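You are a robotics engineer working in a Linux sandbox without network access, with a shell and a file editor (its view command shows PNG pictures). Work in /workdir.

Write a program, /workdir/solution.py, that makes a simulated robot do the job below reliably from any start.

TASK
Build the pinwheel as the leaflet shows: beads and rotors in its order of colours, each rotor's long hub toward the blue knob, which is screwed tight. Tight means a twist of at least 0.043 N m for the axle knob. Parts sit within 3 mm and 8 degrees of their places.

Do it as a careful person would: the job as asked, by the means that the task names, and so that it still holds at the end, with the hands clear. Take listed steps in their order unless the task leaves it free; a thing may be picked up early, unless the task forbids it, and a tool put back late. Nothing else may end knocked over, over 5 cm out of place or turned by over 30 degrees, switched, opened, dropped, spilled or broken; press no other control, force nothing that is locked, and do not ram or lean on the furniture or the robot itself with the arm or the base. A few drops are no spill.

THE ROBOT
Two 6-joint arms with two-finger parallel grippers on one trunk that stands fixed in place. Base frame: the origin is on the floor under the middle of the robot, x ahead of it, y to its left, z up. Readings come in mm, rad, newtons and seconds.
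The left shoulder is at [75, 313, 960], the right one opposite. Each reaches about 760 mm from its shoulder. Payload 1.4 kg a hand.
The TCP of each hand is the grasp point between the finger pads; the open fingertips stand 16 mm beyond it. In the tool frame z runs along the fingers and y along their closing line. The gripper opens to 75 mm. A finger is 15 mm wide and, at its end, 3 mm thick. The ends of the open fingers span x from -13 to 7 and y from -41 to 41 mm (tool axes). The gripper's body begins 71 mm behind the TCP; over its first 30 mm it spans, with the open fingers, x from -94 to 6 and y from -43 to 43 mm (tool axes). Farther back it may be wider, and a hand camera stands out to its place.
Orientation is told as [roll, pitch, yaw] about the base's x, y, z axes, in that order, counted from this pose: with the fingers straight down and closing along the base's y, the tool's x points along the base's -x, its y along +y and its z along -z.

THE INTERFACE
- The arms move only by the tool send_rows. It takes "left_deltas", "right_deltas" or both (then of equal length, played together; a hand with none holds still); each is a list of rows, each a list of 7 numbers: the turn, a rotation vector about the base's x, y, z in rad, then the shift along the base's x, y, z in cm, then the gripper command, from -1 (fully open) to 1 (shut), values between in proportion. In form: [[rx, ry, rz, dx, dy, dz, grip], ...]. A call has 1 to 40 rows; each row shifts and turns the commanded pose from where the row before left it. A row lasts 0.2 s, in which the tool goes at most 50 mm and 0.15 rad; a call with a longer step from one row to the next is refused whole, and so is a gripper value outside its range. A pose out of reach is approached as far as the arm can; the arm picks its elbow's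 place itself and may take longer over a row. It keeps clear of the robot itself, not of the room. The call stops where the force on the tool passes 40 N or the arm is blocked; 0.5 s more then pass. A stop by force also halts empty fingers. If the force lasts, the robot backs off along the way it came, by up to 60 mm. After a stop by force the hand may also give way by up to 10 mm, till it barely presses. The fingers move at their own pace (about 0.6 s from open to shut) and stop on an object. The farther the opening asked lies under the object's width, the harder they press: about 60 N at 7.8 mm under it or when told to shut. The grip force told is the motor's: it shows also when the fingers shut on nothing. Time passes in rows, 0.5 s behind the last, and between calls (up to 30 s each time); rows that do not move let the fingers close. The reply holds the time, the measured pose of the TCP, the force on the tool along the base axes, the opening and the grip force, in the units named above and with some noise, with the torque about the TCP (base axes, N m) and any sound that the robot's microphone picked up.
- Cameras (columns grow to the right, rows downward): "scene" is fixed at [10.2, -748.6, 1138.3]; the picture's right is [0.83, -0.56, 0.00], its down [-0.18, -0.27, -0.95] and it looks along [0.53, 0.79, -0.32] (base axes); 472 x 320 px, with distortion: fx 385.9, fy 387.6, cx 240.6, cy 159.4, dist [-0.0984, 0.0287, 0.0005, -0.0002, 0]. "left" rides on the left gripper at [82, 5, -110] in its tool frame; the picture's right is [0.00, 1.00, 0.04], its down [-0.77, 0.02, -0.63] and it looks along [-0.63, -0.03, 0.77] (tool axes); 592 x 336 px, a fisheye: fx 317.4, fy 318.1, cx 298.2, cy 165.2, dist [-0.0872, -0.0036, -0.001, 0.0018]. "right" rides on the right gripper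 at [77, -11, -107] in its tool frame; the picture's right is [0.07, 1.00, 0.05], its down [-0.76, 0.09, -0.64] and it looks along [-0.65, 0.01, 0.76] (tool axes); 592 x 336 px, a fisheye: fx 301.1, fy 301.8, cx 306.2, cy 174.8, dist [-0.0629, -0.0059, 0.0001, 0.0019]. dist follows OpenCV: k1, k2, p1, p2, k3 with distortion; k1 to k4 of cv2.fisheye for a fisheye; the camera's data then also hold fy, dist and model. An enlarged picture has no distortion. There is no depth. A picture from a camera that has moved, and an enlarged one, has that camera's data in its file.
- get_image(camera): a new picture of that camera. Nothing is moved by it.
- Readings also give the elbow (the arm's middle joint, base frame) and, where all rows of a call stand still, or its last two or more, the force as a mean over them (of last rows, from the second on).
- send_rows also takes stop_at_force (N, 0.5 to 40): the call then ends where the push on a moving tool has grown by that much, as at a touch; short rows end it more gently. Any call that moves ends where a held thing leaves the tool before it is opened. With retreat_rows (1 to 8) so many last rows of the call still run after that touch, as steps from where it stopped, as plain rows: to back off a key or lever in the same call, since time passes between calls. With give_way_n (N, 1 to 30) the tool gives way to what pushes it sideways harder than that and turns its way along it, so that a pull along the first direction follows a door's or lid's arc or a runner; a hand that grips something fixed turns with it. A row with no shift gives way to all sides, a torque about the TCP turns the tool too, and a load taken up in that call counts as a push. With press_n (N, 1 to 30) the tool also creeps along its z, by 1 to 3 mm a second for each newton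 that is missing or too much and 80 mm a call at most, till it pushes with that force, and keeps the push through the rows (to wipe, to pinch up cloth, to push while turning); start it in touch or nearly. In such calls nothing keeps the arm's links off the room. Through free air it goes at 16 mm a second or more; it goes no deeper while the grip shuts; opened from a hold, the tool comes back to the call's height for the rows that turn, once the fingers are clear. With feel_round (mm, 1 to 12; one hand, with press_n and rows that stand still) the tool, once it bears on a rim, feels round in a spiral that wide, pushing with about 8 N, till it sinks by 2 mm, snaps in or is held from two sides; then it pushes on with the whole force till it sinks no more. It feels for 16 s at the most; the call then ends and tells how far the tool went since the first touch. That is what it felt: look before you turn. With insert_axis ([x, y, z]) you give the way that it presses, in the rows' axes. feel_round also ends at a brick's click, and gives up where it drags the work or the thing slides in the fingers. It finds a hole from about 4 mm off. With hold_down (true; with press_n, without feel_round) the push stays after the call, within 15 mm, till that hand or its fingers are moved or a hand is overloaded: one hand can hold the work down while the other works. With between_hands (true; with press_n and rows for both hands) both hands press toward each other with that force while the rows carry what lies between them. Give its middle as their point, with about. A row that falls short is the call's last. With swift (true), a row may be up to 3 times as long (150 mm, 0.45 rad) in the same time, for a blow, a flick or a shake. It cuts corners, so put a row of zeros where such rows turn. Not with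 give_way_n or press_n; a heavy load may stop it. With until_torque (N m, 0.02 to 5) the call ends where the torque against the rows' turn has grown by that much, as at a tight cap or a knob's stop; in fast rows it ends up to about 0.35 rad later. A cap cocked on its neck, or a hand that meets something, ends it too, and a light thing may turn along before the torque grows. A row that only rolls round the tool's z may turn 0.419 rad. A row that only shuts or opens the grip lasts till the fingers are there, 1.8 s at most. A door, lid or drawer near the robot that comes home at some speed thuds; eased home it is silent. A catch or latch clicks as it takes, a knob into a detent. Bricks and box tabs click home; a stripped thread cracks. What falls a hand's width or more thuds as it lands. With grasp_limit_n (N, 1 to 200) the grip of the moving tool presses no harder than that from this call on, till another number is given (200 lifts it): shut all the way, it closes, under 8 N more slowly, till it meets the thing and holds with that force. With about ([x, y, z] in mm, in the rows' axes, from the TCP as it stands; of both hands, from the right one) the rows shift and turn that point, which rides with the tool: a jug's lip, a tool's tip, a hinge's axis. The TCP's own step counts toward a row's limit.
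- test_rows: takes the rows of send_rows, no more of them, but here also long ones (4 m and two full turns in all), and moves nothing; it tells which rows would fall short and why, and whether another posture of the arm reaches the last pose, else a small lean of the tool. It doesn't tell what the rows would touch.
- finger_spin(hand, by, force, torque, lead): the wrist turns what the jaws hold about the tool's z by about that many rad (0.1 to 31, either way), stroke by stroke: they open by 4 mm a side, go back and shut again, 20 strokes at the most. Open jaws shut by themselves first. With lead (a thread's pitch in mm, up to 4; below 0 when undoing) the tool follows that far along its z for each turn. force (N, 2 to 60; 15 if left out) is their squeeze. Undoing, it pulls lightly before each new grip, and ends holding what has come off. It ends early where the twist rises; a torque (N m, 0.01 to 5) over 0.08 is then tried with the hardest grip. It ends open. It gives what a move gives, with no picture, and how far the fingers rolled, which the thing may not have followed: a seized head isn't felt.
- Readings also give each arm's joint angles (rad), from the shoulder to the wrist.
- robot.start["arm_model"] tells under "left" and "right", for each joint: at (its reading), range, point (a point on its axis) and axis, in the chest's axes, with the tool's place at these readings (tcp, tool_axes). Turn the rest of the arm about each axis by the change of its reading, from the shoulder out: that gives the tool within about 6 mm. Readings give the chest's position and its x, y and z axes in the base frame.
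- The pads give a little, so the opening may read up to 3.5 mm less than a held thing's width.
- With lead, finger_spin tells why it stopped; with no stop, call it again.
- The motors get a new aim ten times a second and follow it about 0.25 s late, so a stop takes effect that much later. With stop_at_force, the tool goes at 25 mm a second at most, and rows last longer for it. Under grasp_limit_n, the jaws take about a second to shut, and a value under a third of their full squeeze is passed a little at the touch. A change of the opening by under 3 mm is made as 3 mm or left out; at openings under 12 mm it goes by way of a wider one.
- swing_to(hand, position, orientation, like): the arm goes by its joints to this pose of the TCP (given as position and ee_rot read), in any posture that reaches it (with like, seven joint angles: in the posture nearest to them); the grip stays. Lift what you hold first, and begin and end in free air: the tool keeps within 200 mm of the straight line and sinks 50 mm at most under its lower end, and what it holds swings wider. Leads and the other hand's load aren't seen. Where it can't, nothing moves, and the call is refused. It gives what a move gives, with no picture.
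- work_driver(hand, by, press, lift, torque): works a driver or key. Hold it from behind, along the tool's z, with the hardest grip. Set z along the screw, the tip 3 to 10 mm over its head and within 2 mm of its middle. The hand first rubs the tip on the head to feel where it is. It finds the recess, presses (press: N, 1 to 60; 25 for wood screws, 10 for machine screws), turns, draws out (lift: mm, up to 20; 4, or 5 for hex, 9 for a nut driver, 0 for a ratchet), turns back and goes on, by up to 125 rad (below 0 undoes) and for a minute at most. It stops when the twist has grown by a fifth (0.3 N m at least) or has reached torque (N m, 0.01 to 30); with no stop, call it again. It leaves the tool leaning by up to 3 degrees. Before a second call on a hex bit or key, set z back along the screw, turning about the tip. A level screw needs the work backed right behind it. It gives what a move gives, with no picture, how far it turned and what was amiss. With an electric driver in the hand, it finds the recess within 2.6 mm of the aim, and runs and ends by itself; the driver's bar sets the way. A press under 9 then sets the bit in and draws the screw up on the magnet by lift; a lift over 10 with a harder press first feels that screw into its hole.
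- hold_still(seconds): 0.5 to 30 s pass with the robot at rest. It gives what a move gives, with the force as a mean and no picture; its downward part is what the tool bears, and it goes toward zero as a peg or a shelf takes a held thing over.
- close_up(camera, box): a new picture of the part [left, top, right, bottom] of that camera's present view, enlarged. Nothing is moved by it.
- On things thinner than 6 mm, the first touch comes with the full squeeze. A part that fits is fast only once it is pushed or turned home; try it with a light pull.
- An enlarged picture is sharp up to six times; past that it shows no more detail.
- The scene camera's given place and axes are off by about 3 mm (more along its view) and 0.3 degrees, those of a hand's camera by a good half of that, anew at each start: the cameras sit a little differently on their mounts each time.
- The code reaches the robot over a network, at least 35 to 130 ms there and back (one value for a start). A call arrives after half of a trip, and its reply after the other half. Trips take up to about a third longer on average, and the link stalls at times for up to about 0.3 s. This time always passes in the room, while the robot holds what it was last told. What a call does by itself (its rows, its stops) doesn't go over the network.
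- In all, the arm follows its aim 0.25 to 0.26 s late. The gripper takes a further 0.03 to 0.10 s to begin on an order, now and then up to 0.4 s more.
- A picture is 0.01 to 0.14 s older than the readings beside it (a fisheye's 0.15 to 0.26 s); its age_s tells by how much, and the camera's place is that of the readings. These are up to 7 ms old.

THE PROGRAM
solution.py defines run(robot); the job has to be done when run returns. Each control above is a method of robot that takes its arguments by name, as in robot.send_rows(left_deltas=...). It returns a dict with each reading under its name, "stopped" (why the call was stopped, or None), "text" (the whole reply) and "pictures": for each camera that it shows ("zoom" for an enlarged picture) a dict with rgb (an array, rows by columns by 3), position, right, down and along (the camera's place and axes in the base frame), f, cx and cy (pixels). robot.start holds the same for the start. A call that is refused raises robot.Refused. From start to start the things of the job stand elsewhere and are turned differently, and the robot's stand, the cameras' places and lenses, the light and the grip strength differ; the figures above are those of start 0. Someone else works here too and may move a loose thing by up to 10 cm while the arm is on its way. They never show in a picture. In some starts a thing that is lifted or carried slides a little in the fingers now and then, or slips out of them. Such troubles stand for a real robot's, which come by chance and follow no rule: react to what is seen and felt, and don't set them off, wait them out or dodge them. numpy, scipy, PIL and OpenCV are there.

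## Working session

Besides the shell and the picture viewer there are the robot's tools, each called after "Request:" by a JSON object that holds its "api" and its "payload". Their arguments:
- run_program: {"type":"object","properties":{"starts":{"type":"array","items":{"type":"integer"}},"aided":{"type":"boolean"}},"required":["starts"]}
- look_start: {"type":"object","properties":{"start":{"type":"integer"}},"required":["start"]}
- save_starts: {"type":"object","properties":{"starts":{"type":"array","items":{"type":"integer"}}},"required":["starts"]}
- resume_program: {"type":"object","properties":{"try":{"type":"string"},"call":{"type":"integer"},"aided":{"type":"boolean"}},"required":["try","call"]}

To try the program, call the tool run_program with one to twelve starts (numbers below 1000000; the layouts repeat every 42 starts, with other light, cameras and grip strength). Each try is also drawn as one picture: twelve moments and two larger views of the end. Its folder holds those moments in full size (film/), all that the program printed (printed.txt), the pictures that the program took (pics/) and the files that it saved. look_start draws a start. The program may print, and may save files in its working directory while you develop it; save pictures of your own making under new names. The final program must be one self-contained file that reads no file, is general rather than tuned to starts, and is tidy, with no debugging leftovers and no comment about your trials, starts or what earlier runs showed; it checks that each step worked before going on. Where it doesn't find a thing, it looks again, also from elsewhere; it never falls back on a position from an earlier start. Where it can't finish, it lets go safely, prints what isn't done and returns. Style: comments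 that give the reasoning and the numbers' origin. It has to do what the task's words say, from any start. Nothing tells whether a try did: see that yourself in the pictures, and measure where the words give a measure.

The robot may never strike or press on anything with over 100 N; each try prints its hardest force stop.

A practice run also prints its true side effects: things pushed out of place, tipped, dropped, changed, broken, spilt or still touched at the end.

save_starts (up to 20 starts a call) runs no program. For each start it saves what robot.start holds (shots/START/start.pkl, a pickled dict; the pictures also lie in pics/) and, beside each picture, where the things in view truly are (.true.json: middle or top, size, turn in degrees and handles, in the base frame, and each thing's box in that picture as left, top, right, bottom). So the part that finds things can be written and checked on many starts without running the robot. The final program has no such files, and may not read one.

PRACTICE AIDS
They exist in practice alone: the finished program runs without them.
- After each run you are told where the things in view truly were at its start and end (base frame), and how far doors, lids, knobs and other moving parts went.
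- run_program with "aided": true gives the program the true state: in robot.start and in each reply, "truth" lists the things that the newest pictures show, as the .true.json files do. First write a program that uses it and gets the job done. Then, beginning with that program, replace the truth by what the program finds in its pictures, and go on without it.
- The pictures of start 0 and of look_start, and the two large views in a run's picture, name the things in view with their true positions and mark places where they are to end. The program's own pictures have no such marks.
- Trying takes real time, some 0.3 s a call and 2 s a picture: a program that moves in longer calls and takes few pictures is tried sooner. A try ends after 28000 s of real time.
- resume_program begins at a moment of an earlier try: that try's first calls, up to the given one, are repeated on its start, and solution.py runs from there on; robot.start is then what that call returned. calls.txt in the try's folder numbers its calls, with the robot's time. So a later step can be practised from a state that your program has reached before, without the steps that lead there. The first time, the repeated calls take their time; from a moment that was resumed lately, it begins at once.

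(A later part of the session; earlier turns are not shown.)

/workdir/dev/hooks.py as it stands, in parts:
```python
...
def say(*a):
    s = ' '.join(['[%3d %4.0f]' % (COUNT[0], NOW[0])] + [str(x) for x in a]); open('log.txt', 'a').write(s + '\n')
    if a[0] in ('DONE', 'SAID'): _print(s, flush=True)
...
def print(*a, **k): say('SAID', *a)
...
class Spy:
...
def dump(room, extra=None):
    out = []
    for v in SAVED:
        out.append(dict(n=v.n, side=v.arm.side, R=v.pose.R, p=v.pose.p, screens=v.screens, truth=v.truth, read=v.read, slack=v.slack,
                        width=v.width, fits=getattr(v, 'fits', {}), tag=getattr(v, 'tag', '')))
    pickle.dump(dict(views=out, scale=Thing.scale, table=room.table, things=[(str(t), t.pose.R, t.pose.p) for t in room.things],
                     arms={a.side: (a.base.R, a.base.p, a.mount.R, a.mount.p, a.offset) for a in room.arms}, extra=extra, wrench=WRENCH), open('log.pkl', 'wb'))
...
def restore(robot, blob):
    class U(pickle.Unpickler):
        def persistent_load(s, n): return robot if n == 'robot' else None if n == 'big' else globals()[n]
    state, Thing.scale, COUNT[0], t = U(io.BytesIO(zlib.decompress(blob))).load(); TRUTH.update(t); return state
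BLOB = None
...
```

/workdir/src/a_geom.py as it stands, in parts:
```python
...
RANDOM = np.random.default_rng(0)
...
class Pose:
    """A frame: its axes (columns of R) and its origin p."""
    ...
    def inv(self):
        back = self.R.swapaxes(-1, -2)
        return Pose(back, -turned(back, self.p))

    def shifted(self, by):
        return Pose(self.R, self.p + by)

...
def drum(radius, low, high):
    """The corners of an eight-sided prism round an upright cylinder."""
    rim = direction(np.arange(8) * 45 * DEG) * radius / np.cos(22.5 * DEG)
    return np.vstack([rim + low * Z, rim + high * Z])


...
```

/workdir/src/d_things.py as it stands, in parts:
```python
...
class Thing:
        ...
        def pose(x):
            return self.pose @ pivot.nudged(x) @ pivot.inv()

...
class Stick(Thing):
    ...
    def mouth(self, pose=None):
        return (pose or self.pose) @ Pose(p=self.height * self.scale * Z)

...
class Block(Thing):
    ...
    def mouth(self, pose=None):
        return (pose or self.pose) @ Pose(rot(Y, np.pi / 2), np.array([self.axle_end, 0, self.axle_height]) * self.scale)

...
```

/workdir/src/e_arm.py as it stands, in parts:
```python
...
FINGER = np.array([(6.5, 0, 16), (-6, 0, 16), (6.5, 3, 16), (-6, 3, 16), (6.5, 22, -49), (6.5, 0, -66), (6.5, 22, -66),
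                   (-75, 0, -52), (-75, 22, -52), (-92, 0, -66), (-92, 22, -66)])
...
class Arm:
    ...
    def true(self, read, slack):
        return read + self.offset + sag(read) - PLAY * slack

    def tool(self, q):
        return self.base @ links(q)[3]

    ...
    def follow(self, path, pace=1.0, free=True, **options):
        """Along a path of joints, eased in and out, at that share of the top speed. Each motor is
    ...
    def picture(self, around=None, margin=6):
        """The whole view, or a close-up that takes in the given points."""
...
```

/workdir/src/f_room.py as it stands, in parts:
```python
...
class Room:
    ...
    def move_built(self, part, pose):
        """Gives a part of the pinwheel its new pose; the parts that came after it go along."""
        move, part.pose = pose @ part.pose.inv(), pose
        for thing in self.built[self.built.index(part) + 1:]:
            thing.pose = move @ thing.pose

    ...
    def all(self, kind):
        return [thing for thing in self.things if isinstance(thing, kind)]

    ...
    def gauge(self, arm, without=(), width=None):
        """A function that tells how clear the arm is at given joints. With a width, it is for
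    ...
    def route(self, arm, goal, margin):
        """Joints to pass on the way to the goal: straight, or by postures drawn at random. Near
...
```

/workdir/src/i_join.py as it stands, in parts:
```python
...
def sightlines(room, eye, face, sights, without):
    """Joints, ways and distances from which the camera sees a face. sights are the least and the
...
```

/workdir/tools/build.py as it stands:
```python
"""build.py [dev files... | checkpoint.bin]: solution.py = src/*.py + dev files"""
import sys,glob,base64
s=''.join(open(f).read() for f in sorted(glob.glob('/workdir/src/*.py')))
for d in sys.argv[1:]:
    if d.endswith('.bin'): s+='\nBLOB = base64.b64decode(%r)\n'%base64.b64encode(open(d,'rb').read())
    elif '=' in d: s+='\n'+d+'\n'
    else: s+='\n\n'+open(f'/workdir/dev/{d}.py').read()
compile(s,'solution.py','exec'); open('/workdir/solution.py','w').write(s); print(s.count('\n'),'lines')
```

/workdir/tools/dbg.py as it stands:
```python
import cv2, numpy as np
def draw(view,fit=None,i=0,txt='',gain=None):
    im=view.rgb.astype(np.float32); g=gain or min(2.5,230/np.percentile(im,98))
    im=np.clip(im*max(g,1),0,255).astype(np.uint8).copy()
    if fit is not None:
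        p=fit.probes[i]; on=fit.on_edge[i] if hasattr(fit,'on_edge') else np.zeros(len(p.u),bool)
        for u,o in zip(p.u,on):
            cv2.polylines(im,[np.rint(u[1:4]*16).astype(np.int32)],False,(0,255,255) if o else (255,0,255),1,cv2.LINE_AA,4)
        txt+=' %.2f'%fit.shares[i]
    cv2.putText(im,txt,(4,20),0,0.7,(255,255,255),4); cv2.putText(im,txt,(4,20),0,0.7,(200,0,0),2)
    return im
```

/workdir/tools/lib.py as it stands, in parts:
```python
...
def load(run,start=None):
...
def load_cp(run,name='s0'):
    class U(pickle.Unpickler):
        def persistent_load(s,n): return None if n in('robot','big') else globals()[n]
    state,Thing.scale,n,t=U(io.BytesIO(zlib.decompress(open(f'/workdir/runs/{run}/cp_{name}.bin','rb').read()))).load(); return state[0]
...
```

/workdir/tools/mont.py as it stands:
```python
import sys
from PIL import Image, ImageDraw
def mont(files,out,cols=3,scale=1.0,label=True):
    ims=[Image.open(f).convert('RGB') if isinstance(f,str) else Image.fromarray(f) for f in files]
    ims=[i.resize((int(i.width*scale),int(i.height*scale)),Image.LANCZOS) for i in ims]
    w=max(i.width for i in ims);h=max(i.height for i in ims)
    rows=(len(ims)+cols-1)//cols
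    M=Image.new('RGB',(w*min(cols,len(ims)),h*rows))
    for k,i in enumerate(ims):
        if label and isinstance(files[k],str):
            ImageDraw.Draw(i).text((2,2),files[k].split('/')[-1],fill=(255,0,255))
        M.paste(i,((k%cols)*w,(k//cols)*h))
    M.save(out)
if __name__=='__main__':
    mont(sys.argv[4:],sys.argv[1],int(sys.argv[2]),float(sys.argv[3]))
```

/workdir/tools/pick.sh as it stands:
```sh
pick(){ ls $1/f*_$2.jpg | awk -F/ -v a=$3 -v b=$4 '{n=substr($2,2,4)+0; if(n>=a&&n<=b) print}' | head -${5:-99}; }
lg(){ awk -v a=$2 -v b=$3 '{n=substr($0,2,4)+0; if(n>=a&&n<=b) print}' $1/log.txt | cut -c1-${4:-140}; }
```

View /tmp/m.jpg

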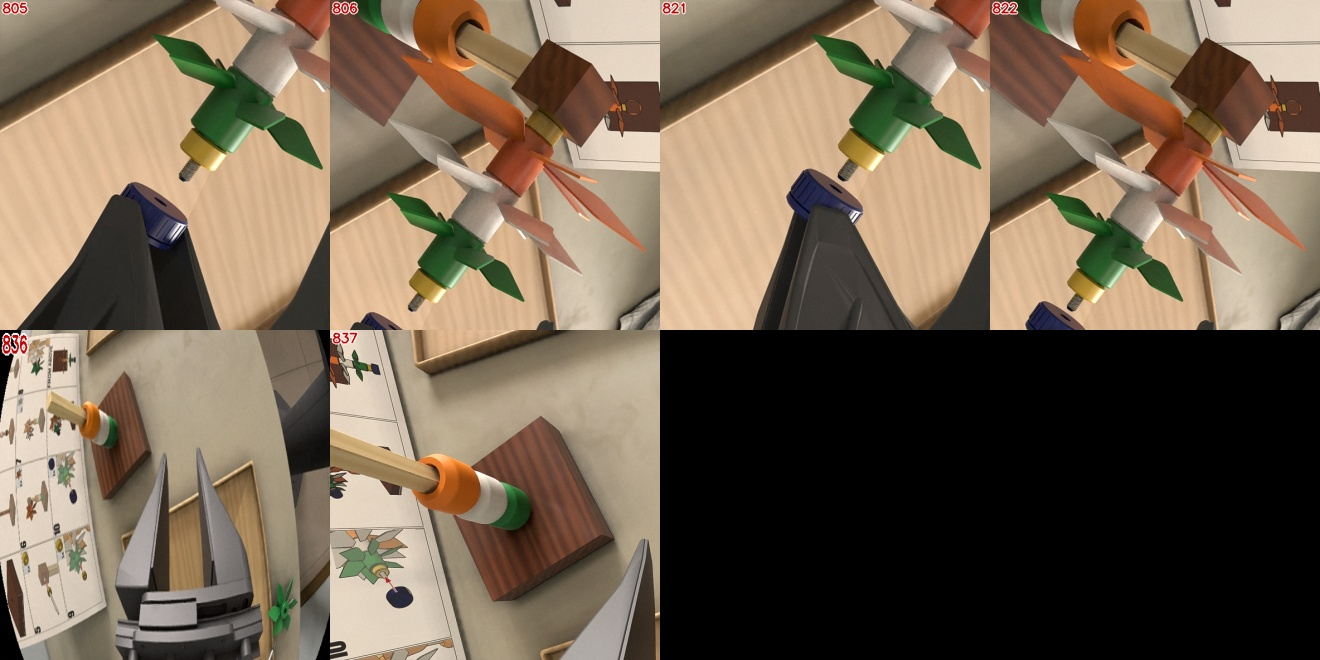

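```bash
cd /workdir && cat > /tmp/r91.py <<'EOF'
exec(open('/workdir/tools/lib.py').read())
run='053_start91'
L=pickle.load(open(f'runs/{run}/log.pkl','rb')); room=load_cp(run,'s10')
def at(call):
    for n,side,st,aim,read,w in L['wrench']:
        if n<=call: a=getattr(room,side); a.read=read; a.aim=aim
V={v['n']:v for v in L['views']}
block,knob=room.all(Block)[0],room.all(Knob)[0]
at(804)
print(V[803]['fits'].keys())
room.move_built(block,Pose(*V[803]['fits']['brown block'][:2]))
knob.pose=Pose(*V[803]['fits']['blue knob'][:2]); r,l=room.right,room.left
r.held=knob; r.grasp=r.pose.inv()@knob.pose; r.width=23.3; l.width=V[803]['width']; print('widths',l.width)
m=block.mouth()
print('knob',m.inv()(knob.pose.p),'grasp',r.grasp.p,r.grasp.z)
for call in 804,828:
    at(call); knob.pose=r.pose@r.grasp
    print(call,'knob',m.inv()(knob.pose.p),'tips',m.inv()(r.pose(FINGER[:2])))
    ft=m.inv()(r.pose(FINGER[:2]))[:,2].min(); face=m.shifted(min(ft-11,0)*m.z)
    q,ways,far=sightlines(room,l,face,knob.sights,[knob,block]); g=room.gauge(l)
    print(' sightlines',len(q),(g(q)>25).sum() if len(q) else 0,'clear now',g(l.q))
    path=room.route(l,l.rest,20); print(np.array(path))
    qq=np.linspace(l.q,path[0],30); print(g(qq))
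print('mouth',m.p,m.z,'left tcp',l.pose.p,l.pose.z)
for t in room.built: print(t,t.pose.p)
EOF
python /tmp/r91.py; sed -n '/^class Thing/,/^class Foot/p' src/d_things.py | head -150
```

```text
dict_keys(['brown block', 'blue knob'])
widths 26.2
knob [ 1.79  2.22 15.2 ] grasp [ 0.1  -3.   15.13] [ 0.34 -0.01 -0.94]
804 knob [ 1.79  2.22 15.2 ] tips [[ 8.11 -0.77 16.56]
 [-3.62 -0.77 12.25]]
 sightlines 352 151 clear now 56.47247314453125
[[0.3 0.  1.5 1.3 0.  0. ]]
[56.47 57.11 57.72 58.32 58.89 59.44 59.97 60.47 60.96 61.42 61.86 62.28 62.67 63.05 63.4  63.73 64.03 64.32 64.58 64.82 65.03 65.22 65.4  65.54 65.67 65.77 65.85 65.91 65.94 65.95]
828 knob [-0.11  0.78  8.5 ] tips [[ 6.22 -2.24  9.79]
 [-5.57 -2.19  5.63]]
 sightlines 0 0 clear now 56.47247314453125
[[0.3 0.  1.5 1.3 0.  0. ]]
[56.47 57.11 57.72 58.32 58.89 59.44 59.97 60.47 60.96 61.42 61.86 62.28 62.67 63.05 63.4  63.73 64.03 64.32 64.58 64.82 65.03 65.22 65.4  65.54 65.67 65.77 65.85 65.91 65.94 65.95]
mouth [ 490.44 -102.03  919.52] [-0.86 -0.51 -0.05] left tcp [ 462.41   13.68 1089.86] [ 0.66 -0.27 -0.7 ]
brown foot [589.9  -42.41 770.34]
wooden stick [588.83 -42.24 747.46]
green bead [589.05 -42.26 770.62]
white bead [589.32 -42.28 798.91]
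orange bead [589.59 -42.3  827.21]
brown block [588.31 -44.18 907.26]
yellow spacer [577.03 -51.14 924.77]
orange rotor [569.58 -55.51 924.32]
white rotor [548.42 -67.95 923.04]
green rotor [527.25 -80.39 921.76]
yellow spacer [506.09 -92.83 920.47]
class Thing:
    scale = 1.0     # of the whole kit
    sides = 36      # as good as round
    squeeze = 30    # N
    stroke = 0, 0   # how far the hand must be able to turn it in its place, back and on
    colour = None
    turns, spans = (0.0,), (None,)  # the turns about the upright and the sizes in which it is looked for
    raised = 3.0    # how far over the table it is looked for: parts lie on it or in a tray
    swell = 0.0     # by what share blur and shine may change its width in a picture
    roughness = 1.2     # by how many pixels its edges may miss the outline in a close-up
    # How far it may be off its believed pose, in its own axes: where it lies, and in the fingers.
    lying_spread, held_spread = (2.5, 2.5, 0.7, 0.005, 0.005, 0), (3, 3, 3, 0.03, 0.03, 0)
    sights = -0.1, 0.6  # from where its fitting is best watched: sines of the angle over the host's mouth

    def __init__(self, pose, colour=None):
        self.pose = pose
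        self.colour = colour or self.colour
        self.cue = np.array(CUES[self.colour], float)

    def __str__(self):
        return f"{self.colour or 'wooden'} {type(self).__name__.lower()}"

    width = property(lambda self: 2 * self.radius * self.scale)

    def spins(self):
        """The turns about its z after which it fits its place as before."""
        return Pose(rot(Z, np.arange(self.sides) * 2 * np.pi / self.sides))

    def alike(self, pose):
        """The poses that mean the same as this one where it lies."""
        return pose @ self.spins()

    def resting(self):
        """Its pose when it lies ready on the origin."""
        return Pose()

    def lies(self):
        """The poses in which it may be found there, the likeliest first."""
        return [self.resting()]

    def plugged(self):
        """A copy of the part that looks as it does on its host."""
        return copy.copy(self)

    def points(self, pose=None):
        return (pose or self.pose)(np.vstack(self.bodies()) * self.scale)

    def focus(self):
        """What a close-up of it has to take in."""
        return self.pose(self.bodies()[0] * self.scale)

    def solids(self, pose=None):
        return [hull((pose or self.pose)(body * self.scale)) for body in self.bodies()]

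    def fit(self, views, spread, wobble=0.0, pivot=Pose()):
        """The fit of its outline, from its believed pose; the spread is about the pivot, in its own
        frame. Each view may be off sideways by wobble. The new pose, and how far the outline lies
        off it in each view, are kept in the fit."""
        def pose(x):
            return self.pose @ pivot.nudged(x) @ pivot.inv()

        def shift(x, view):
            return view.pose.R[:, :2] @ x[7 + 2 * views.index(view):][:2]

        def outline(x, view):
            return self.edges(pose(x).shifted(shift(x, view)) @ Pose(np.diag(1 + x[6] * (X + Y))), view.pose.p)

        fit = Fit(outline, [*spread, self.swell] + [wobble] * 2 * len(views), views, self.roughness)
        fit.pose, fit.shifts = pose(fit.x), [shift(fit.x, view) for view in views]
        return fit

    def is_seen(self, fit, views):
        """The thing itself gives shares of 0.6 to 1, and anything else hardly 0.5."""
        return fit.share > 0.55 and min(fit.shares) > 0.45

    def grips(self):
        """Poses of the tool in its frame, and what speaks against each. The fingers come from its
        top, leaning about their closing line, and end grip_height over its bottom."""
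        x = 5 * np.sin(LEANS)
        height = self.grip_height + (6 - abs(x)) * abs(np.sin(LEANS))
        grips = Pose(rot(Y, np.pi - LEANS), np.outer(height, Z)) @ Pose(p=-np.outer(x, X) - 16 * Z)
        return grips, LEANS ** 2


class Turned(Thing):
    swell = 0.012

    def __init_subclass__(cls):
        cls.radius, cls.height = np.max(cls.profile, 0)

    def edges(self, pose, eye):
        """A white side in the shade may be darker than what is behind it."""
        return lathe(pose, np.array(self.profile) * self.scale, eye, ANY if self.colour == "white" else self.cue)

    def plugged(self):
        """Its bore is filled, and other colours are behind it."""
        part = super().plugged()
        part.profile, part.cue = ((0, 0), *self.profile[1:-1], (0, self.height)), ANY
        return part

    def is_seen(self, fit, views):
        """Parts of one shape differ in their colour only. Top or side may glare, but not both."""
        tints = []
        for view in views:
            facing = heading(fit.pose.inv()(view.pose.p)) + np.linspace(-0.9, 0.9, 24)
            for spots in ring(0.75 * self.radius, self.height), 0.85 * self.radius * direction(facing) + 0.7 * self.height * Z:
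                tints.append(np.median(colour_axes(view.sample(view.project(fit.pose(spots * self.scale)))), 0)[1:])
        tint = max(tints, key=norm)
        return super().is_seen(fit, views) and min(TINTS.values(), key=lambda t: norm(t - tint)) == TINTS[self.colour]

    def bodies(self):
        return [drum(self.radius, 0, self.height)]

    def marks(self):
        return [(ring(0.7 * self.radius, 0.75 * self.height), ring(self.radius + 5, 0.75 * self.height), self.cue)]


class Bead(Turned):
    profile = (8.78, 0), (12.55, 0), (16.4, 6.15), (16.4, 22.8), (12.55, 28.95), (8.78, 28.95)
    grip_height = 7.0


class Spacer(Turned):
    colour = "yellow"
    profile = (3.28, 0), (6.9, 0), (7.7, 0.8), (7.7, 8.05), (6.9, 8.85), (3.28, 8.85)
    grip_height, sights = 1.2, (-0.6, -0.05)

    def marks(self):
        """Yellower, but not redder as orange is."""
        return [(inner, outer, (0, -0.7, 1)) for inner, outer, _ in super().marks()]


class Knob(Turned):
    colour, stroke, roughness = "blue", (-30 * DEG, 60 * DEG), 3     # it is ribbed
    profile = (2.5, 0), (11.6, 0), (12.9, 1.5), (12.55, 12.4), (11.55, 13.4), (0, 13.4)
    grip_height, sights = 2.5, (-0.52, -0.12)


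class Rotor(Turned):
    profile = (3.28, 0), (8.9, 0), (9.65, 0.75), (9.65, 24.4), (8.9, 25.15), (3.28, 25.15)
    grip_height = 13.5      # just over the blades' roots
    sights = -0.75, -0.33   # from the side, the blades hide the hub's end
    span, spans = 67.0, (38.0, 52.5, 67.0)      # radius over the blades; the largest until it is measured
    turns = np.arange(0, 60, 5) * DEG
    lying_spread = 2.5, 2.5, 1, 0.04, 0.04, 0   # a blade may lie on a rim

    def edges(self, pose, eye):
        """The near end of the hub. Blades of the same colour lie behind it and hide the rest."""
        k = self.scale
        if dot(eye - pose.p, pose.z) > 0:
```

```bash
cd /workdir && cat >> /tmp/r91.py <<'EOF'
at(829); knob.pose=r.pose@r.grasp; goal=[w[4] for w in L['wrench'] if w[0]==830][0]; goal=r.true(goal,0*goal); g=room.gauge(r)
print('ends',g(r.q),g(goal))
for k in range(6):
    path=np.vstack([r.q,room.route(r,goal,20)]); qq=np.linspace(path[0],path[1],40)
    print(len(path),r.tool(path).p.round().tolist(),g(qq)[:12].round())
EOF
python /tmp/r91.py | tail -7; cd runs; source ../tools/pick.sh; lg 053_start51 360 392; python ../tools/mont.py /tmp/m.jpg 5 0.44 $(ls 053_start51/f03{7[5-9],8[0-9],9[01]}_*.jpg 2>/dev/null| head -15) $(ls 053_start91/f03{6[2-9],7[0-8]}_*.jpg 2>/dev/null | head -15)
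```

```text
ends 6.309173583984375 12.9005126953125
4 [[470.0, -112.0, 924.0], [484.0, -247.0, 848.0], [484.0, -247.0, 848.0], [552.0, -366.0, 805.0]] [ 6.  7.  6.  6.  6.  7.  8. 11. 11. 12. 13. 16.]
4 [[470.0, -112.0, 924.0], [481.0, -286.0, 844.0], [481.0, -286.0, 844.0], [552.0, -366.0, 805.0]] [ 6.  6.  7.  8.  8.  9. 10. 12. 16. 18. 22. 23.]
4 [[470.0, -112.0, 924.0], [481.0, -214.0, 864.0], [481.0, -214.0, 864.0], [552.0, -366.0, 805.0]] [ 6.  8.  7.  7.  7.  8.  9.  9. 10. 11. 11. 12.]
3 [[470.0, -112.0, 924.0], [462.0, -267.0, 888.0], [552.0, -366.0, 805.0]] [ 6.  7.  6.  7.  7.  8.  9. 10. 13. 15. 16. 20.]
4 [[470.0, -112.0, 924.0], [477.0, -235.0, 836.0], [477.0, -235.0, 836.0], [552.0, -366.0, 805.0]] [ 6.  7.  7.  7.  8.  8.  9. 12. 14. 15. 15. 16.]
4 [[470.0, -112.0, 924.0], [480.0, -190.0, 854.0], [592.0, -256.0, 931.0], [552.0, -366.0, 805.0]] [ 6.  8.  7.  7.  7.  8.  8.  9.  9. 10. 11. 11.]
[365  744]   inspected brown block 17.854119195622275 [ -0.1  -0.1 -17.9] want 18.6
[365  744] CHECKPOINT s5
[373  763] picked yellow spacer left [ 3.5 -0.  18.4] [-0.4  0.  -0.9] w 14.5 15.9 cost 5.2
[391  809] SAID the yellow spacer isn't seen at the brown block; starting that step afresh
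```

View /tmp/m.jpg

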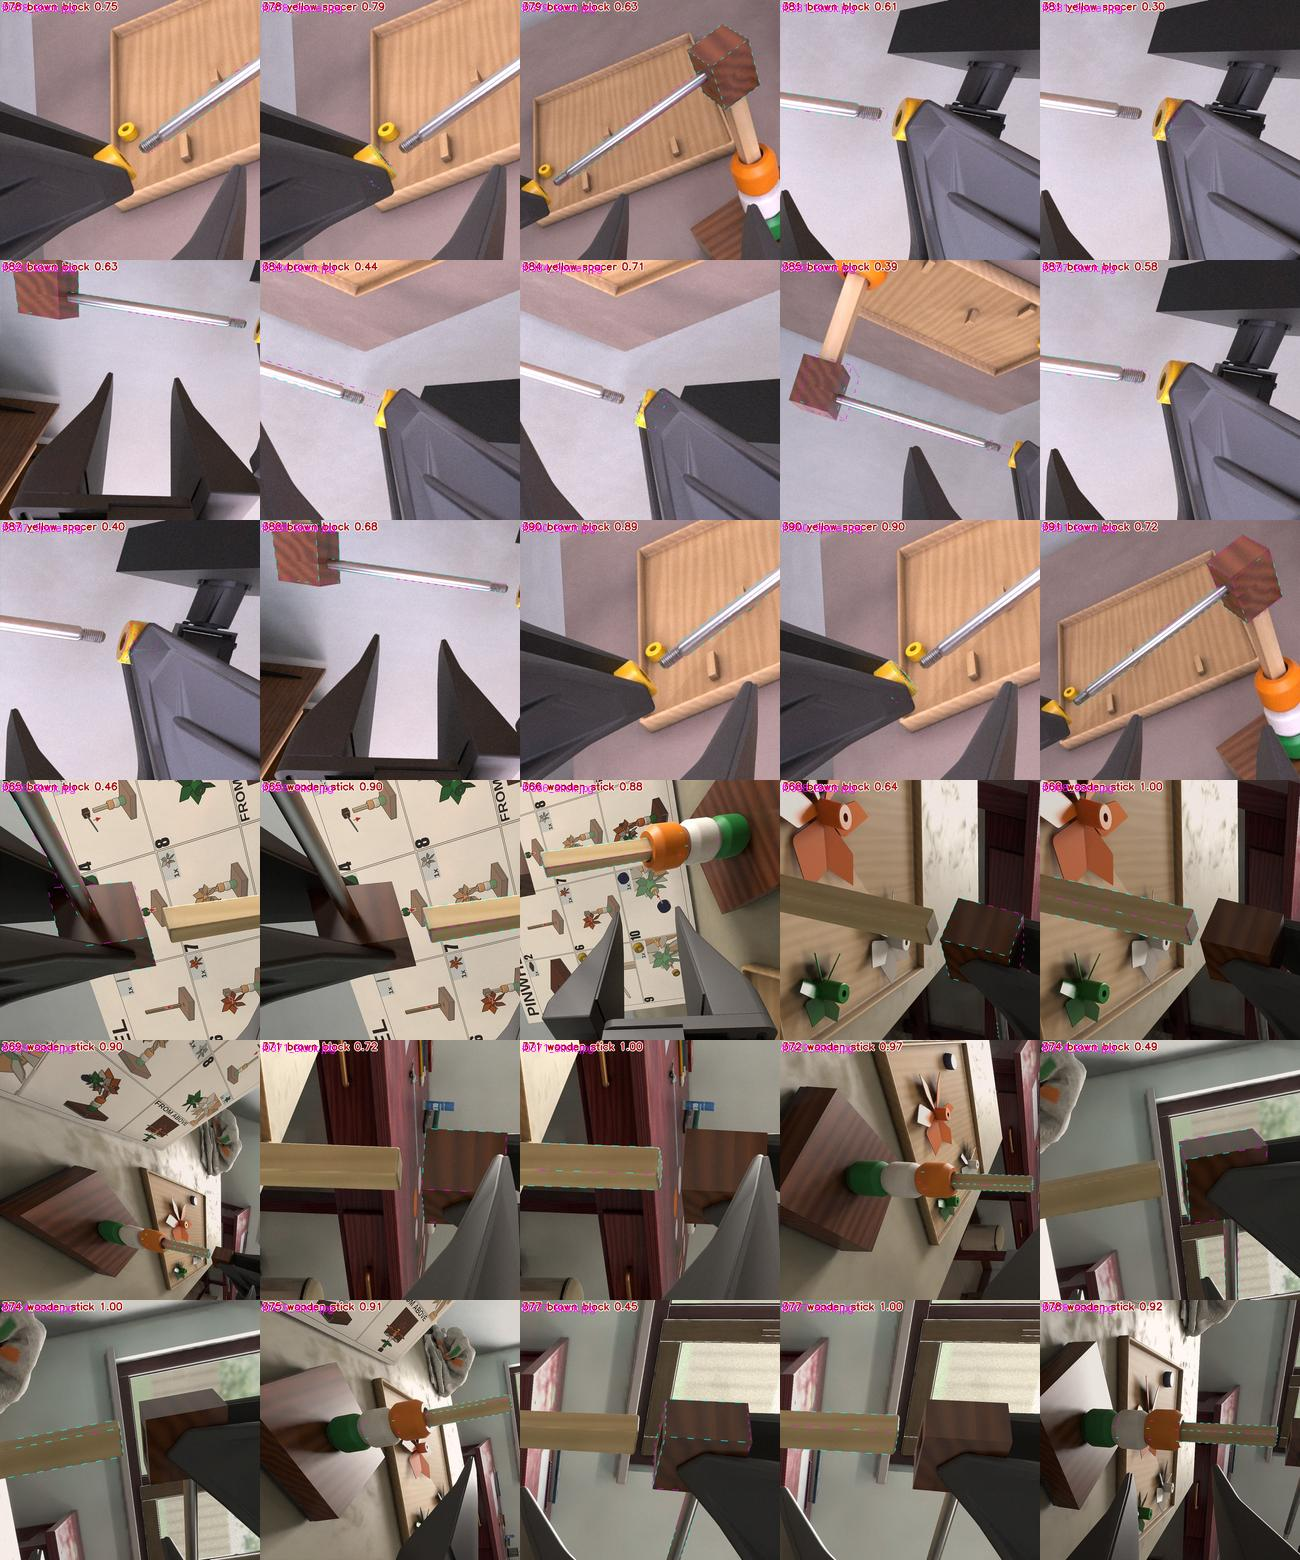

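```bash
cd /workdir && cat > /tmp/mk91.py <<'EOF'
exec(open('/workdir/tools/lib.py').read())
run='053_start91'
L=pickle.load(open(f'runs/{run}/log.pkl','rb')); room=load_cp(run,'s10')
def at(call):
    for n,side,st,aim,read,w in L['wrench']:
        if n<=call: a=getattr(room,side); a.slack=np.clip(a.slack+(read-a.read)/0.004,-1,1); a.read=read; a.aim=aim
V={v['n']:v for v in L['views']}
block,knob=room.all(Block)[0],room.all(Knob)[0]
at(804)
room.move_built(block,Pose(*V[803]['fits']['brown block'][:2]))
knob.pose=Pose(*V[803]['fits']['blue knob'][:2]); r,l=room.right,room.left
r.held=knob; r.grasp=r.pose.inv()@knob.pose; r.width=23.3; r.opening=0; l.width=V[803]['width']
at(828); knob.pose=r.pose@r.grasp
goal=[w[4] for w in L['wrench'] if w[0]==830][0]; goal=r.true(goal,0*goal)
class P(pickle.Pickler):
    def persistent_id(s,o):
        if isinstance(o,type) and globals().get(o.__name__) is o and o.__module__==Pose.__module__: return o.__name__
        if isinstance(o,str) and o=='ROBOT': return 'robot'
r.robot=l.robot='ROBOT'
b=io.BytesIO(); P(b).dump(((room,goal),Thing.scale,828,{})); open('/tmp/cp828.bin','wb').write(zlib.compress(b.getvalue()))
EOF
python /tmp/mk91.py && cat > dev/k91.py <<'EOF'
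def run(robot):
    robot = Spy(robot); room, goal = restore(robot, BLOB); l, r = room.left, room.right
    block = room.all(Block)[0]; m = block.mouth()
    def shot(): robot.close_up(camera='scene', box=[240, 50, 390, 200])
    shot(); l.picture(m(drum(18, -35, 35)))
    path = room.route(l, l.rest, 20); say('SAID', 'left', np.array(path))
    l.follow(path, 1.0); shot(); robot.hold_still(seconds=2); shot()
    RANDOM.uniform(size=SKIP)
    path = room.route(r, goal, 20); say('SAID', 'right', r.tool(np.array(path)).p)
    r.follow(path, 0.8); shot()
EOF
python tools/build.py hooks k91 /tmp/cp828.bin SKIP=1
```

```text
2310 lines
```

Request:
{"api": "resume_program", "payload": {"try": "053_start91", "call": 828}}

```text
start 91: the program ran to its end; ended at 1805 s after 8 calls; force stops 0; side effects: pinwheel knob is still touched; picture: runs/054_start91/film.png
truly, at the start (base frame, mm): pinwheel foot middle [587.0, -46.0, 756.0], turned -60.0 degrees; square stick middle [462.0, 116.0, 757.0], turned 88.0 degrees; axle block middle [464.0, 168.0, 762.0], turned -81.0 degrees; pinwheel rotor middle [586.0, -267.0, 758.0], turned 19.0 degrees; large bead middle [601.0, 277.0, 755.0], turned 150.0 degrees; pinwheel rotor middle [459.0, -364.0, 758.0], turned 104.0 degrees; large bead middle [433.0, 272.0, 761.0], turned 114.0 degrees; pinwheel rotor middle [447.0, -234.0, 758.0], turned -113.0 degrees; large bead middle [298.0, 187.0, 755.0], turned 136.0 degrees; axle spacer middle [316.0, 118.0, 745.0], turned -30.0 degrees; axle spacer middle [350.0, 114.0, 751.0], turned 31.0 degrees; axle knob middle [650.0, -360.0, 753.0], turned -129.0 degrees; stick parts tray middle [454.0, 191.0, 752.0], turned -81.0 degrees; rotor tray middle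 [540.0, -310.0, 749.0], turned -91.0 degrees
truly, at the end (base frame, mm): pinwheel foot middle [563.0, -38.0, 756.0], turned -26.0 degrees; square stick middle [563.0, -38.0, 837.0], turned 154.0 degrees; axle block middle [447.0, -101.0, 786.0], turned 74.0 degrees; pinwheel rotor middle [432.0, -100.0, 794.0], turned 55.0 degrees; large bead middle [564.0, -38.0, 842.0], turned 88.0 degrees; pinwheel rotor middle [466.0, -105.0, 782.0], turned -60.0 degrees; large bead middle [563.0, -38.0, 814.0], turned 138.0 degrees; pinwheel rotor middle [502.0, -111.0, 769.0], turned 83.0 degrees; large bead middle [563.0, -38.0, 785.0], turned 144.0 degrees; axle spacer middle [416.0, -97.0, 798.0], turned -100.0 degrees; axle spacer middle [549.0, -202.0, 750.0], turned -166.0 degrees; axle knob middle [544.0, -368.0, 800.0], turned -6.0 degrees; rotor tray middle [540.0, -310.0, 749.0], turned -91.0 degrees; white t-shirt middle [849.0, -539.0, 773.0], its own corners (two of the hem, then the upper outer ends) [[772.0, -556.0, 743.0], [842.0, -537.0, 743.0], [913.0, -629.0, 742.0], [784.0, -471.0, 742.0]], the middle of its top edge [936.0, -549.0, 746.0], 20% lying open; brown carton right bottom flap middle [480.0, -94.0, 546.0], turned to -0.0 degrees (shut 90.0, open 0.0); stick parts tray middle [455.0, 190.0, 752.0], turned -81.0 degrees
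truly, parts that move: brown carton back bottom flap turns from 90 (shut) to 0 (open) degrees: 0 at the start, 0 to 0 on the way, 0 at the end; brown carton right bottom flap turns from 90 (shut) to 0 (open) degrees: -0 at the start, -0 to -0 on the way, -0 at the end
[830 1789] SAID left [[0.3 0.  1.5 1.3 0.  0. ]]
[834 1797] SAID right [[ 456.9 -213.   828.7]
 [ 456.9 -213.   828.7]
 [ 551.6 -366.   805.1]]
```

```bash
cd /workdir && ls runs/054_start91/pics | grep png; python tools/mont.py /tmp/m.jpg 5 0.5 $(ls runs/054_start91/pics/*zoom.png)
```

```text
895_zoom.png
896_zoom.png
898_zoom.png
900_zoom.png
902_zoom.png
```

View /tmp/m.jpg

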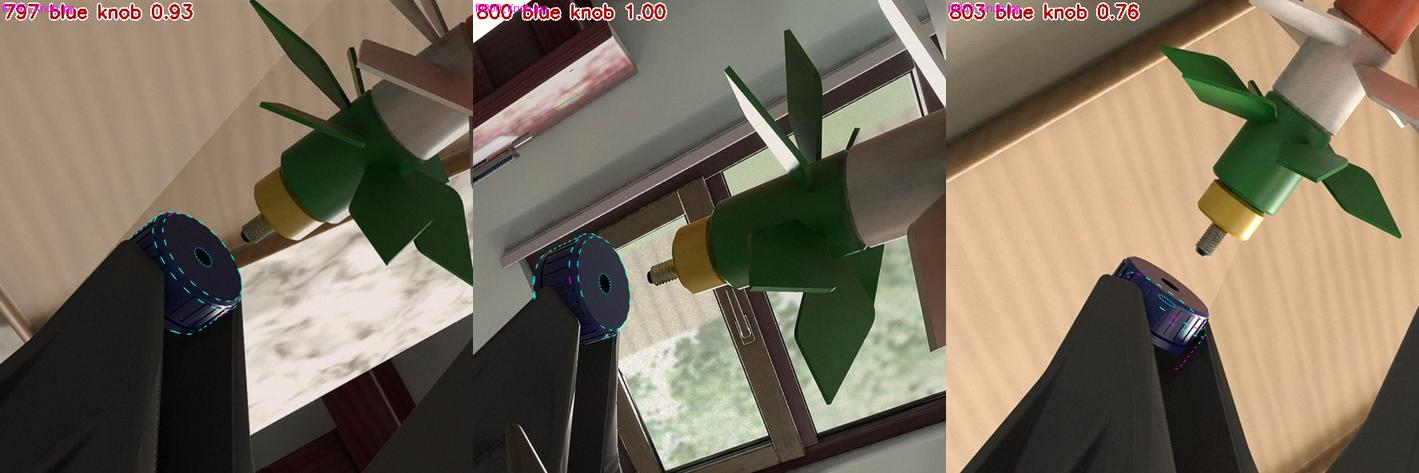

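```bash
cd /workdir && cat src/c_fit.py && sed -n '/def amended/,/^    def /p' src/b_view.py && sed -n '/^def lathe/,/^def /p' src/*.py | head -50; python tools/mont.py /tmp/m.jpg 3 0.8 runs/053_start91/f0{797,800,803}_Knob.jpg
```

```text
# ---------------------------------------------------------------- fitting outlines to pictures
#
# An outline is a list of edges. An edge is (pieces, seen, cue): pieces are short runs of five
# points each, seen tells how many of each piece's two faces look at the camera (2: a crease,
# which may be too faint to find), and cue is the way that the colour is expected to change from
# the outside to the inside (ANY: any way). Edges run anticlockwise round their inside.

ALONG = np.linspace(0.1, 0.9, 5)
ANY, DARKER = np.zeros(3), np.array([-1.0, 0, 0])


def line(a, b, n, seen=True, cue=ANY):
    t = ((np.arange(n)[:, None] + ALONG) / n)[..., None]
    return np.asarray(a) * (1 - t) + np.asarray(b) * t, np.broadcast_to(seen, n), cue


class Probe:
    """What one view shows across each piece of an outline, and how the pieces move in it
    when the parameters change (in units of their spread)."""

    def __init__(self, view, outline, x, spread, most):
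        def pixels(at):
            edges = outline(at, view)
            return view.project(np.concatenate([e[0] for e in edges])), edges

        u, edges = pixels(x)
        cue = np.concatenate([np.broadcast_to(e[2], (len(e[0]), 3)) for e in edges])
        run = u[:, -1] - u[:, 0]
        seen = np.concatenate([e[1] for e in edges])
        keep = (seen > 0) & view.inside(u, 3).all(1) & (np.hypot(*run.T) > 0.5)
        keep &= ~view.hidden(np.concatenate([e[0][:, 2] for e in edges]))
        u, cue, self.plain = u[keep], cue[keep], seen[keep] == 1
        self.u, self.normal = u, unit(run[keep]) @ np.array([[0.0, -1.0], [1.0, 0.0]])
        self.slope = np.zeros((len(u), len(x)))
        for i in np.flatnonzero(spread):
            moved = pixels(x + 0.01 * spread * np.eye(len(x))[i])[0][keep]
            self.slope[:, i] = ((moved - u)[:, 2] * self.normal).sum(1) / 0.01
        self.reach = most
        self.strength = np.zeros((len(u), 2 * most + 1))
        self.sharp = self.strength
        if not len(u):
            return
        across = np.arange(-most, most + 1)[:, None]
        rgb = view.sample(u[:, :, None] + across * self.normal[:, None, None]).mean(1)
        change = ndimage.gaussian_filter1d(colour_axes(rgb), 1.0, axis=1, order=1) * [1, 1.5, 1.5]
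        size = np.linalg.norm(change, axis=2)
        agree = np.einsum("nwc,nc->nw", change, cue) / (size * np.linalg.norm(cue, axis=1)[:, None] + 1e-9)
        size = size * np.where(cue.any(1)[:, None], np.clip(4 * agree, 0, 1), 1)
        # Saturating, so that one glaring edge of something else can't outvote many faint true ones.
        self.strength = size / (size + 0.04)
        self.sharp = np.linalg.norm(ndimage.gaussian_filter1d(rgb, 1.0, axis=1, order=1), axis=2)

    def nearest(self, width):
        """For each piece: how far off the best edge near it is (pixels), and its strength."""
        s, n = self.sharp, np.arange(len(self.u))
        offset = np.arange(1 - self.reach, self.reach)
        peak = (s[:, 1:-1] >= s[:, :-2]) & (s[:, 1:-1] > s[:, 2:])
        merit = peak * self.strength[:, 1:-1] * np.exp(-0.5 * (offset / width) ** 2)
        k = merit.argmax(1)
        a, b, c = s[n, k], s[n, k + 1], s[n, k + 2]
        fine = np.clip(0.5 * (c - a) / np.maximum(2 * b - a - c, 1e-6), -0.5, 0.5)
        return offset[k] + fine, (peak * self.strength[:, 1:-1])[n, k]


def search(probes, offset):
    """The change of parameters that lays most pieces on edges: random trials, narrowed round
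    the best ones while the edges' blur is taken back."""
    strength = np.concatenate([p.strength for p in probes])
    slope = np.concatenate([p.slope for p in probes])
    reach, rows = probes[0].reach, np.arange(len(slope))
    random = np.random.default_rng(0)
    # Directions of the parameters, ranked by how many pixels they move the outline.
    _, gain, ways = np.linalg.svd(np.vstack([slope / np.sqrt(len(slope)), 1e-6 * np.eye(slope.shape[1])]),
                                  full_matrices=False)
    best = np.zeros((1, slope.shape[1]))
    blur = max(gain[0] / 4, 1.0)
    step = np.ones(len(gain))
    for blur in np.r_[np.geomspace(blur, 1.0, 6), 1.0]:
        shape = -np.abs(np.arange(-int(2 * blur), int(2 * blur) + 1)) / (4 * blur)
        soft = ndimage.grey_dilation(strength, structure=shape[None], mode="constant")
        trials = best[random.integers(len(best), size=2500)] + (random.normal(size=(2500, len(gain))) * step) @ ways
        trials = np.vstack([best, trials])
        at = np.clip(np.rint(trials @ slope.T).astype(int) + reach, 0, 2 * reach)
        score = soft[rows, at].mean(1) - 0.004 * ((trials + offset) ** 2).sum(1)
        best = trials[np.argsort(-score)[:40]]
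        step = np.minimum(0.5, 0.6 * blur / gain)
    return best[0]


class Fit:
    """Fits outline(x, view) to the views, from x = 0 with the given spread per parameter.
    Gives x, and the share of the plain pieces that lie within so many pixels of an edge."""

    def __init__(self, outline, spread, views, within):
        spread, d = np.asarray(spread, float), np.zeros(len(spread))

        def probe(most):
            return [Probe(v, outline, d * spread, spread, most) for v in views]

        self.x, self.share, self.shares, self.score = d, 0.0, [0.0] * len(views), 0.0
        self.probes = probe(2)
        slope = np.concatenate([p.slope for p in self.probes])
        self.count = len(slope)
        if self.count < 6:
            return
        most = int(np.clip(3 * norm(slope).max(), 8, 200))
        for _ in range(2):
            d = d + search(probe(most), d)
        for width in (2.5, 1.5, 1.2):
            self.probes = probe(8)
            slope = np.concatenate([p.slope for p in self.probes])
            off, strength = (np.concatenate(a) for a in zip(*[p.nearest(width) for p in self.probes]))
            step = np.zeros(len(d))
            for scale in (2 * width, width, 0.6 * width, 0.5 * width):
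                weight = 8 * strength / (1 + ((off - slope @ step) / scale) ** 2) ** 2
                normal = slope.T @ (slope * weight[:, None]) + np.eye(len(d))
                step = np.linalg.solve(normal, slope.T @ (weight * off) - d)
            d = d + step
        on_edge = (np.abs(off - slope @ step) < within) & (strength > 0.2)
        self.x = d * spread
        self.on_edge = np.split(on_edge, np.cumsum([len(p.u) for p in self.probes])[:-1])
        self.shares = [hit[p.plain].sum() / max(p.plain.sum(), 6) for hit, p in zip(self.on_edge, self.probes)]
        plain = np.concatenate([p.plain for p in self.probes])
        self.share, self.score = on_edge[plain].sum() / max(plain.sum(), 6), (on_edge * strength).sum() / max(len(on_edge), 1)
    def amended(self, screen, shift=0.0):
        """A copy with one more thing in the way, and its place corrected."""
        view = copy.copy(self)
        view.pose, view.screens = self.pose.shifted(shift), self.screens + (screen.solids() if screen else [])
        return view

    def hidden(self, points):
def lathe(pose, profile, eye, cue=ANY, n=20):
    """The edges of a convex turned body. profile lists (radius, height) from the rim of the
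    bore in the bottom round to that in the top; a radius of 0 means no bore."""
    e = pose.inv()(eye)
    r, z = np.transpose(profile)
    out, up = unit(np.c_[np.diff(z), -np.diff(r)]).T
    turn = (np.arange(n)[:, None] + ALONG) * 2 * np.pi / n
    spokes = direction(turn)
    facing = out[:, None] * (spokes[:, 2] @ e - r[:-1, None]) + (up * (e[2] - z[:-1]))[:, None] > 0
    edges = []
    for i in np.flatnonzero(r):
        ring = pose(spokes * r[i] + z[i] * Z)
        if i in (0, len(r) - 1):
            edges.append((ring, facing[-1], DARKER) if i else (ring, facing[0], -DARKER))
        else:
            edges.append((ring, 1 * facing[i] + facing[i - 1], np.outer(1.0 * facing[i] - facing[i - 1], cue)))
    for i in np.flatnonzero(np.diff(z) > 2):
        graze = (r[i] - up[i] * (e[2] - z[i]) / out[i]) / (np.hypot(e[0], e[1]) + 1e-9)
        for side in (1, -1):
            spoke = direction(heading(e) + side * np.arccos(np.clip(graze, -1, 1)))
            edges.append(line(pose(spoke * r[i] + z[i] * Z), pose(spoke * r[i + 1] + z[i + 1] * Z),
                              int(2.2 * np.sqrt(z[i + 1] - z[i])), abs(graze) < 1, side * np.array(cue)))
    return edges


def cuboid(pose, half, height, rounding, eye, cue=ANY, across=5, up=5):
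```

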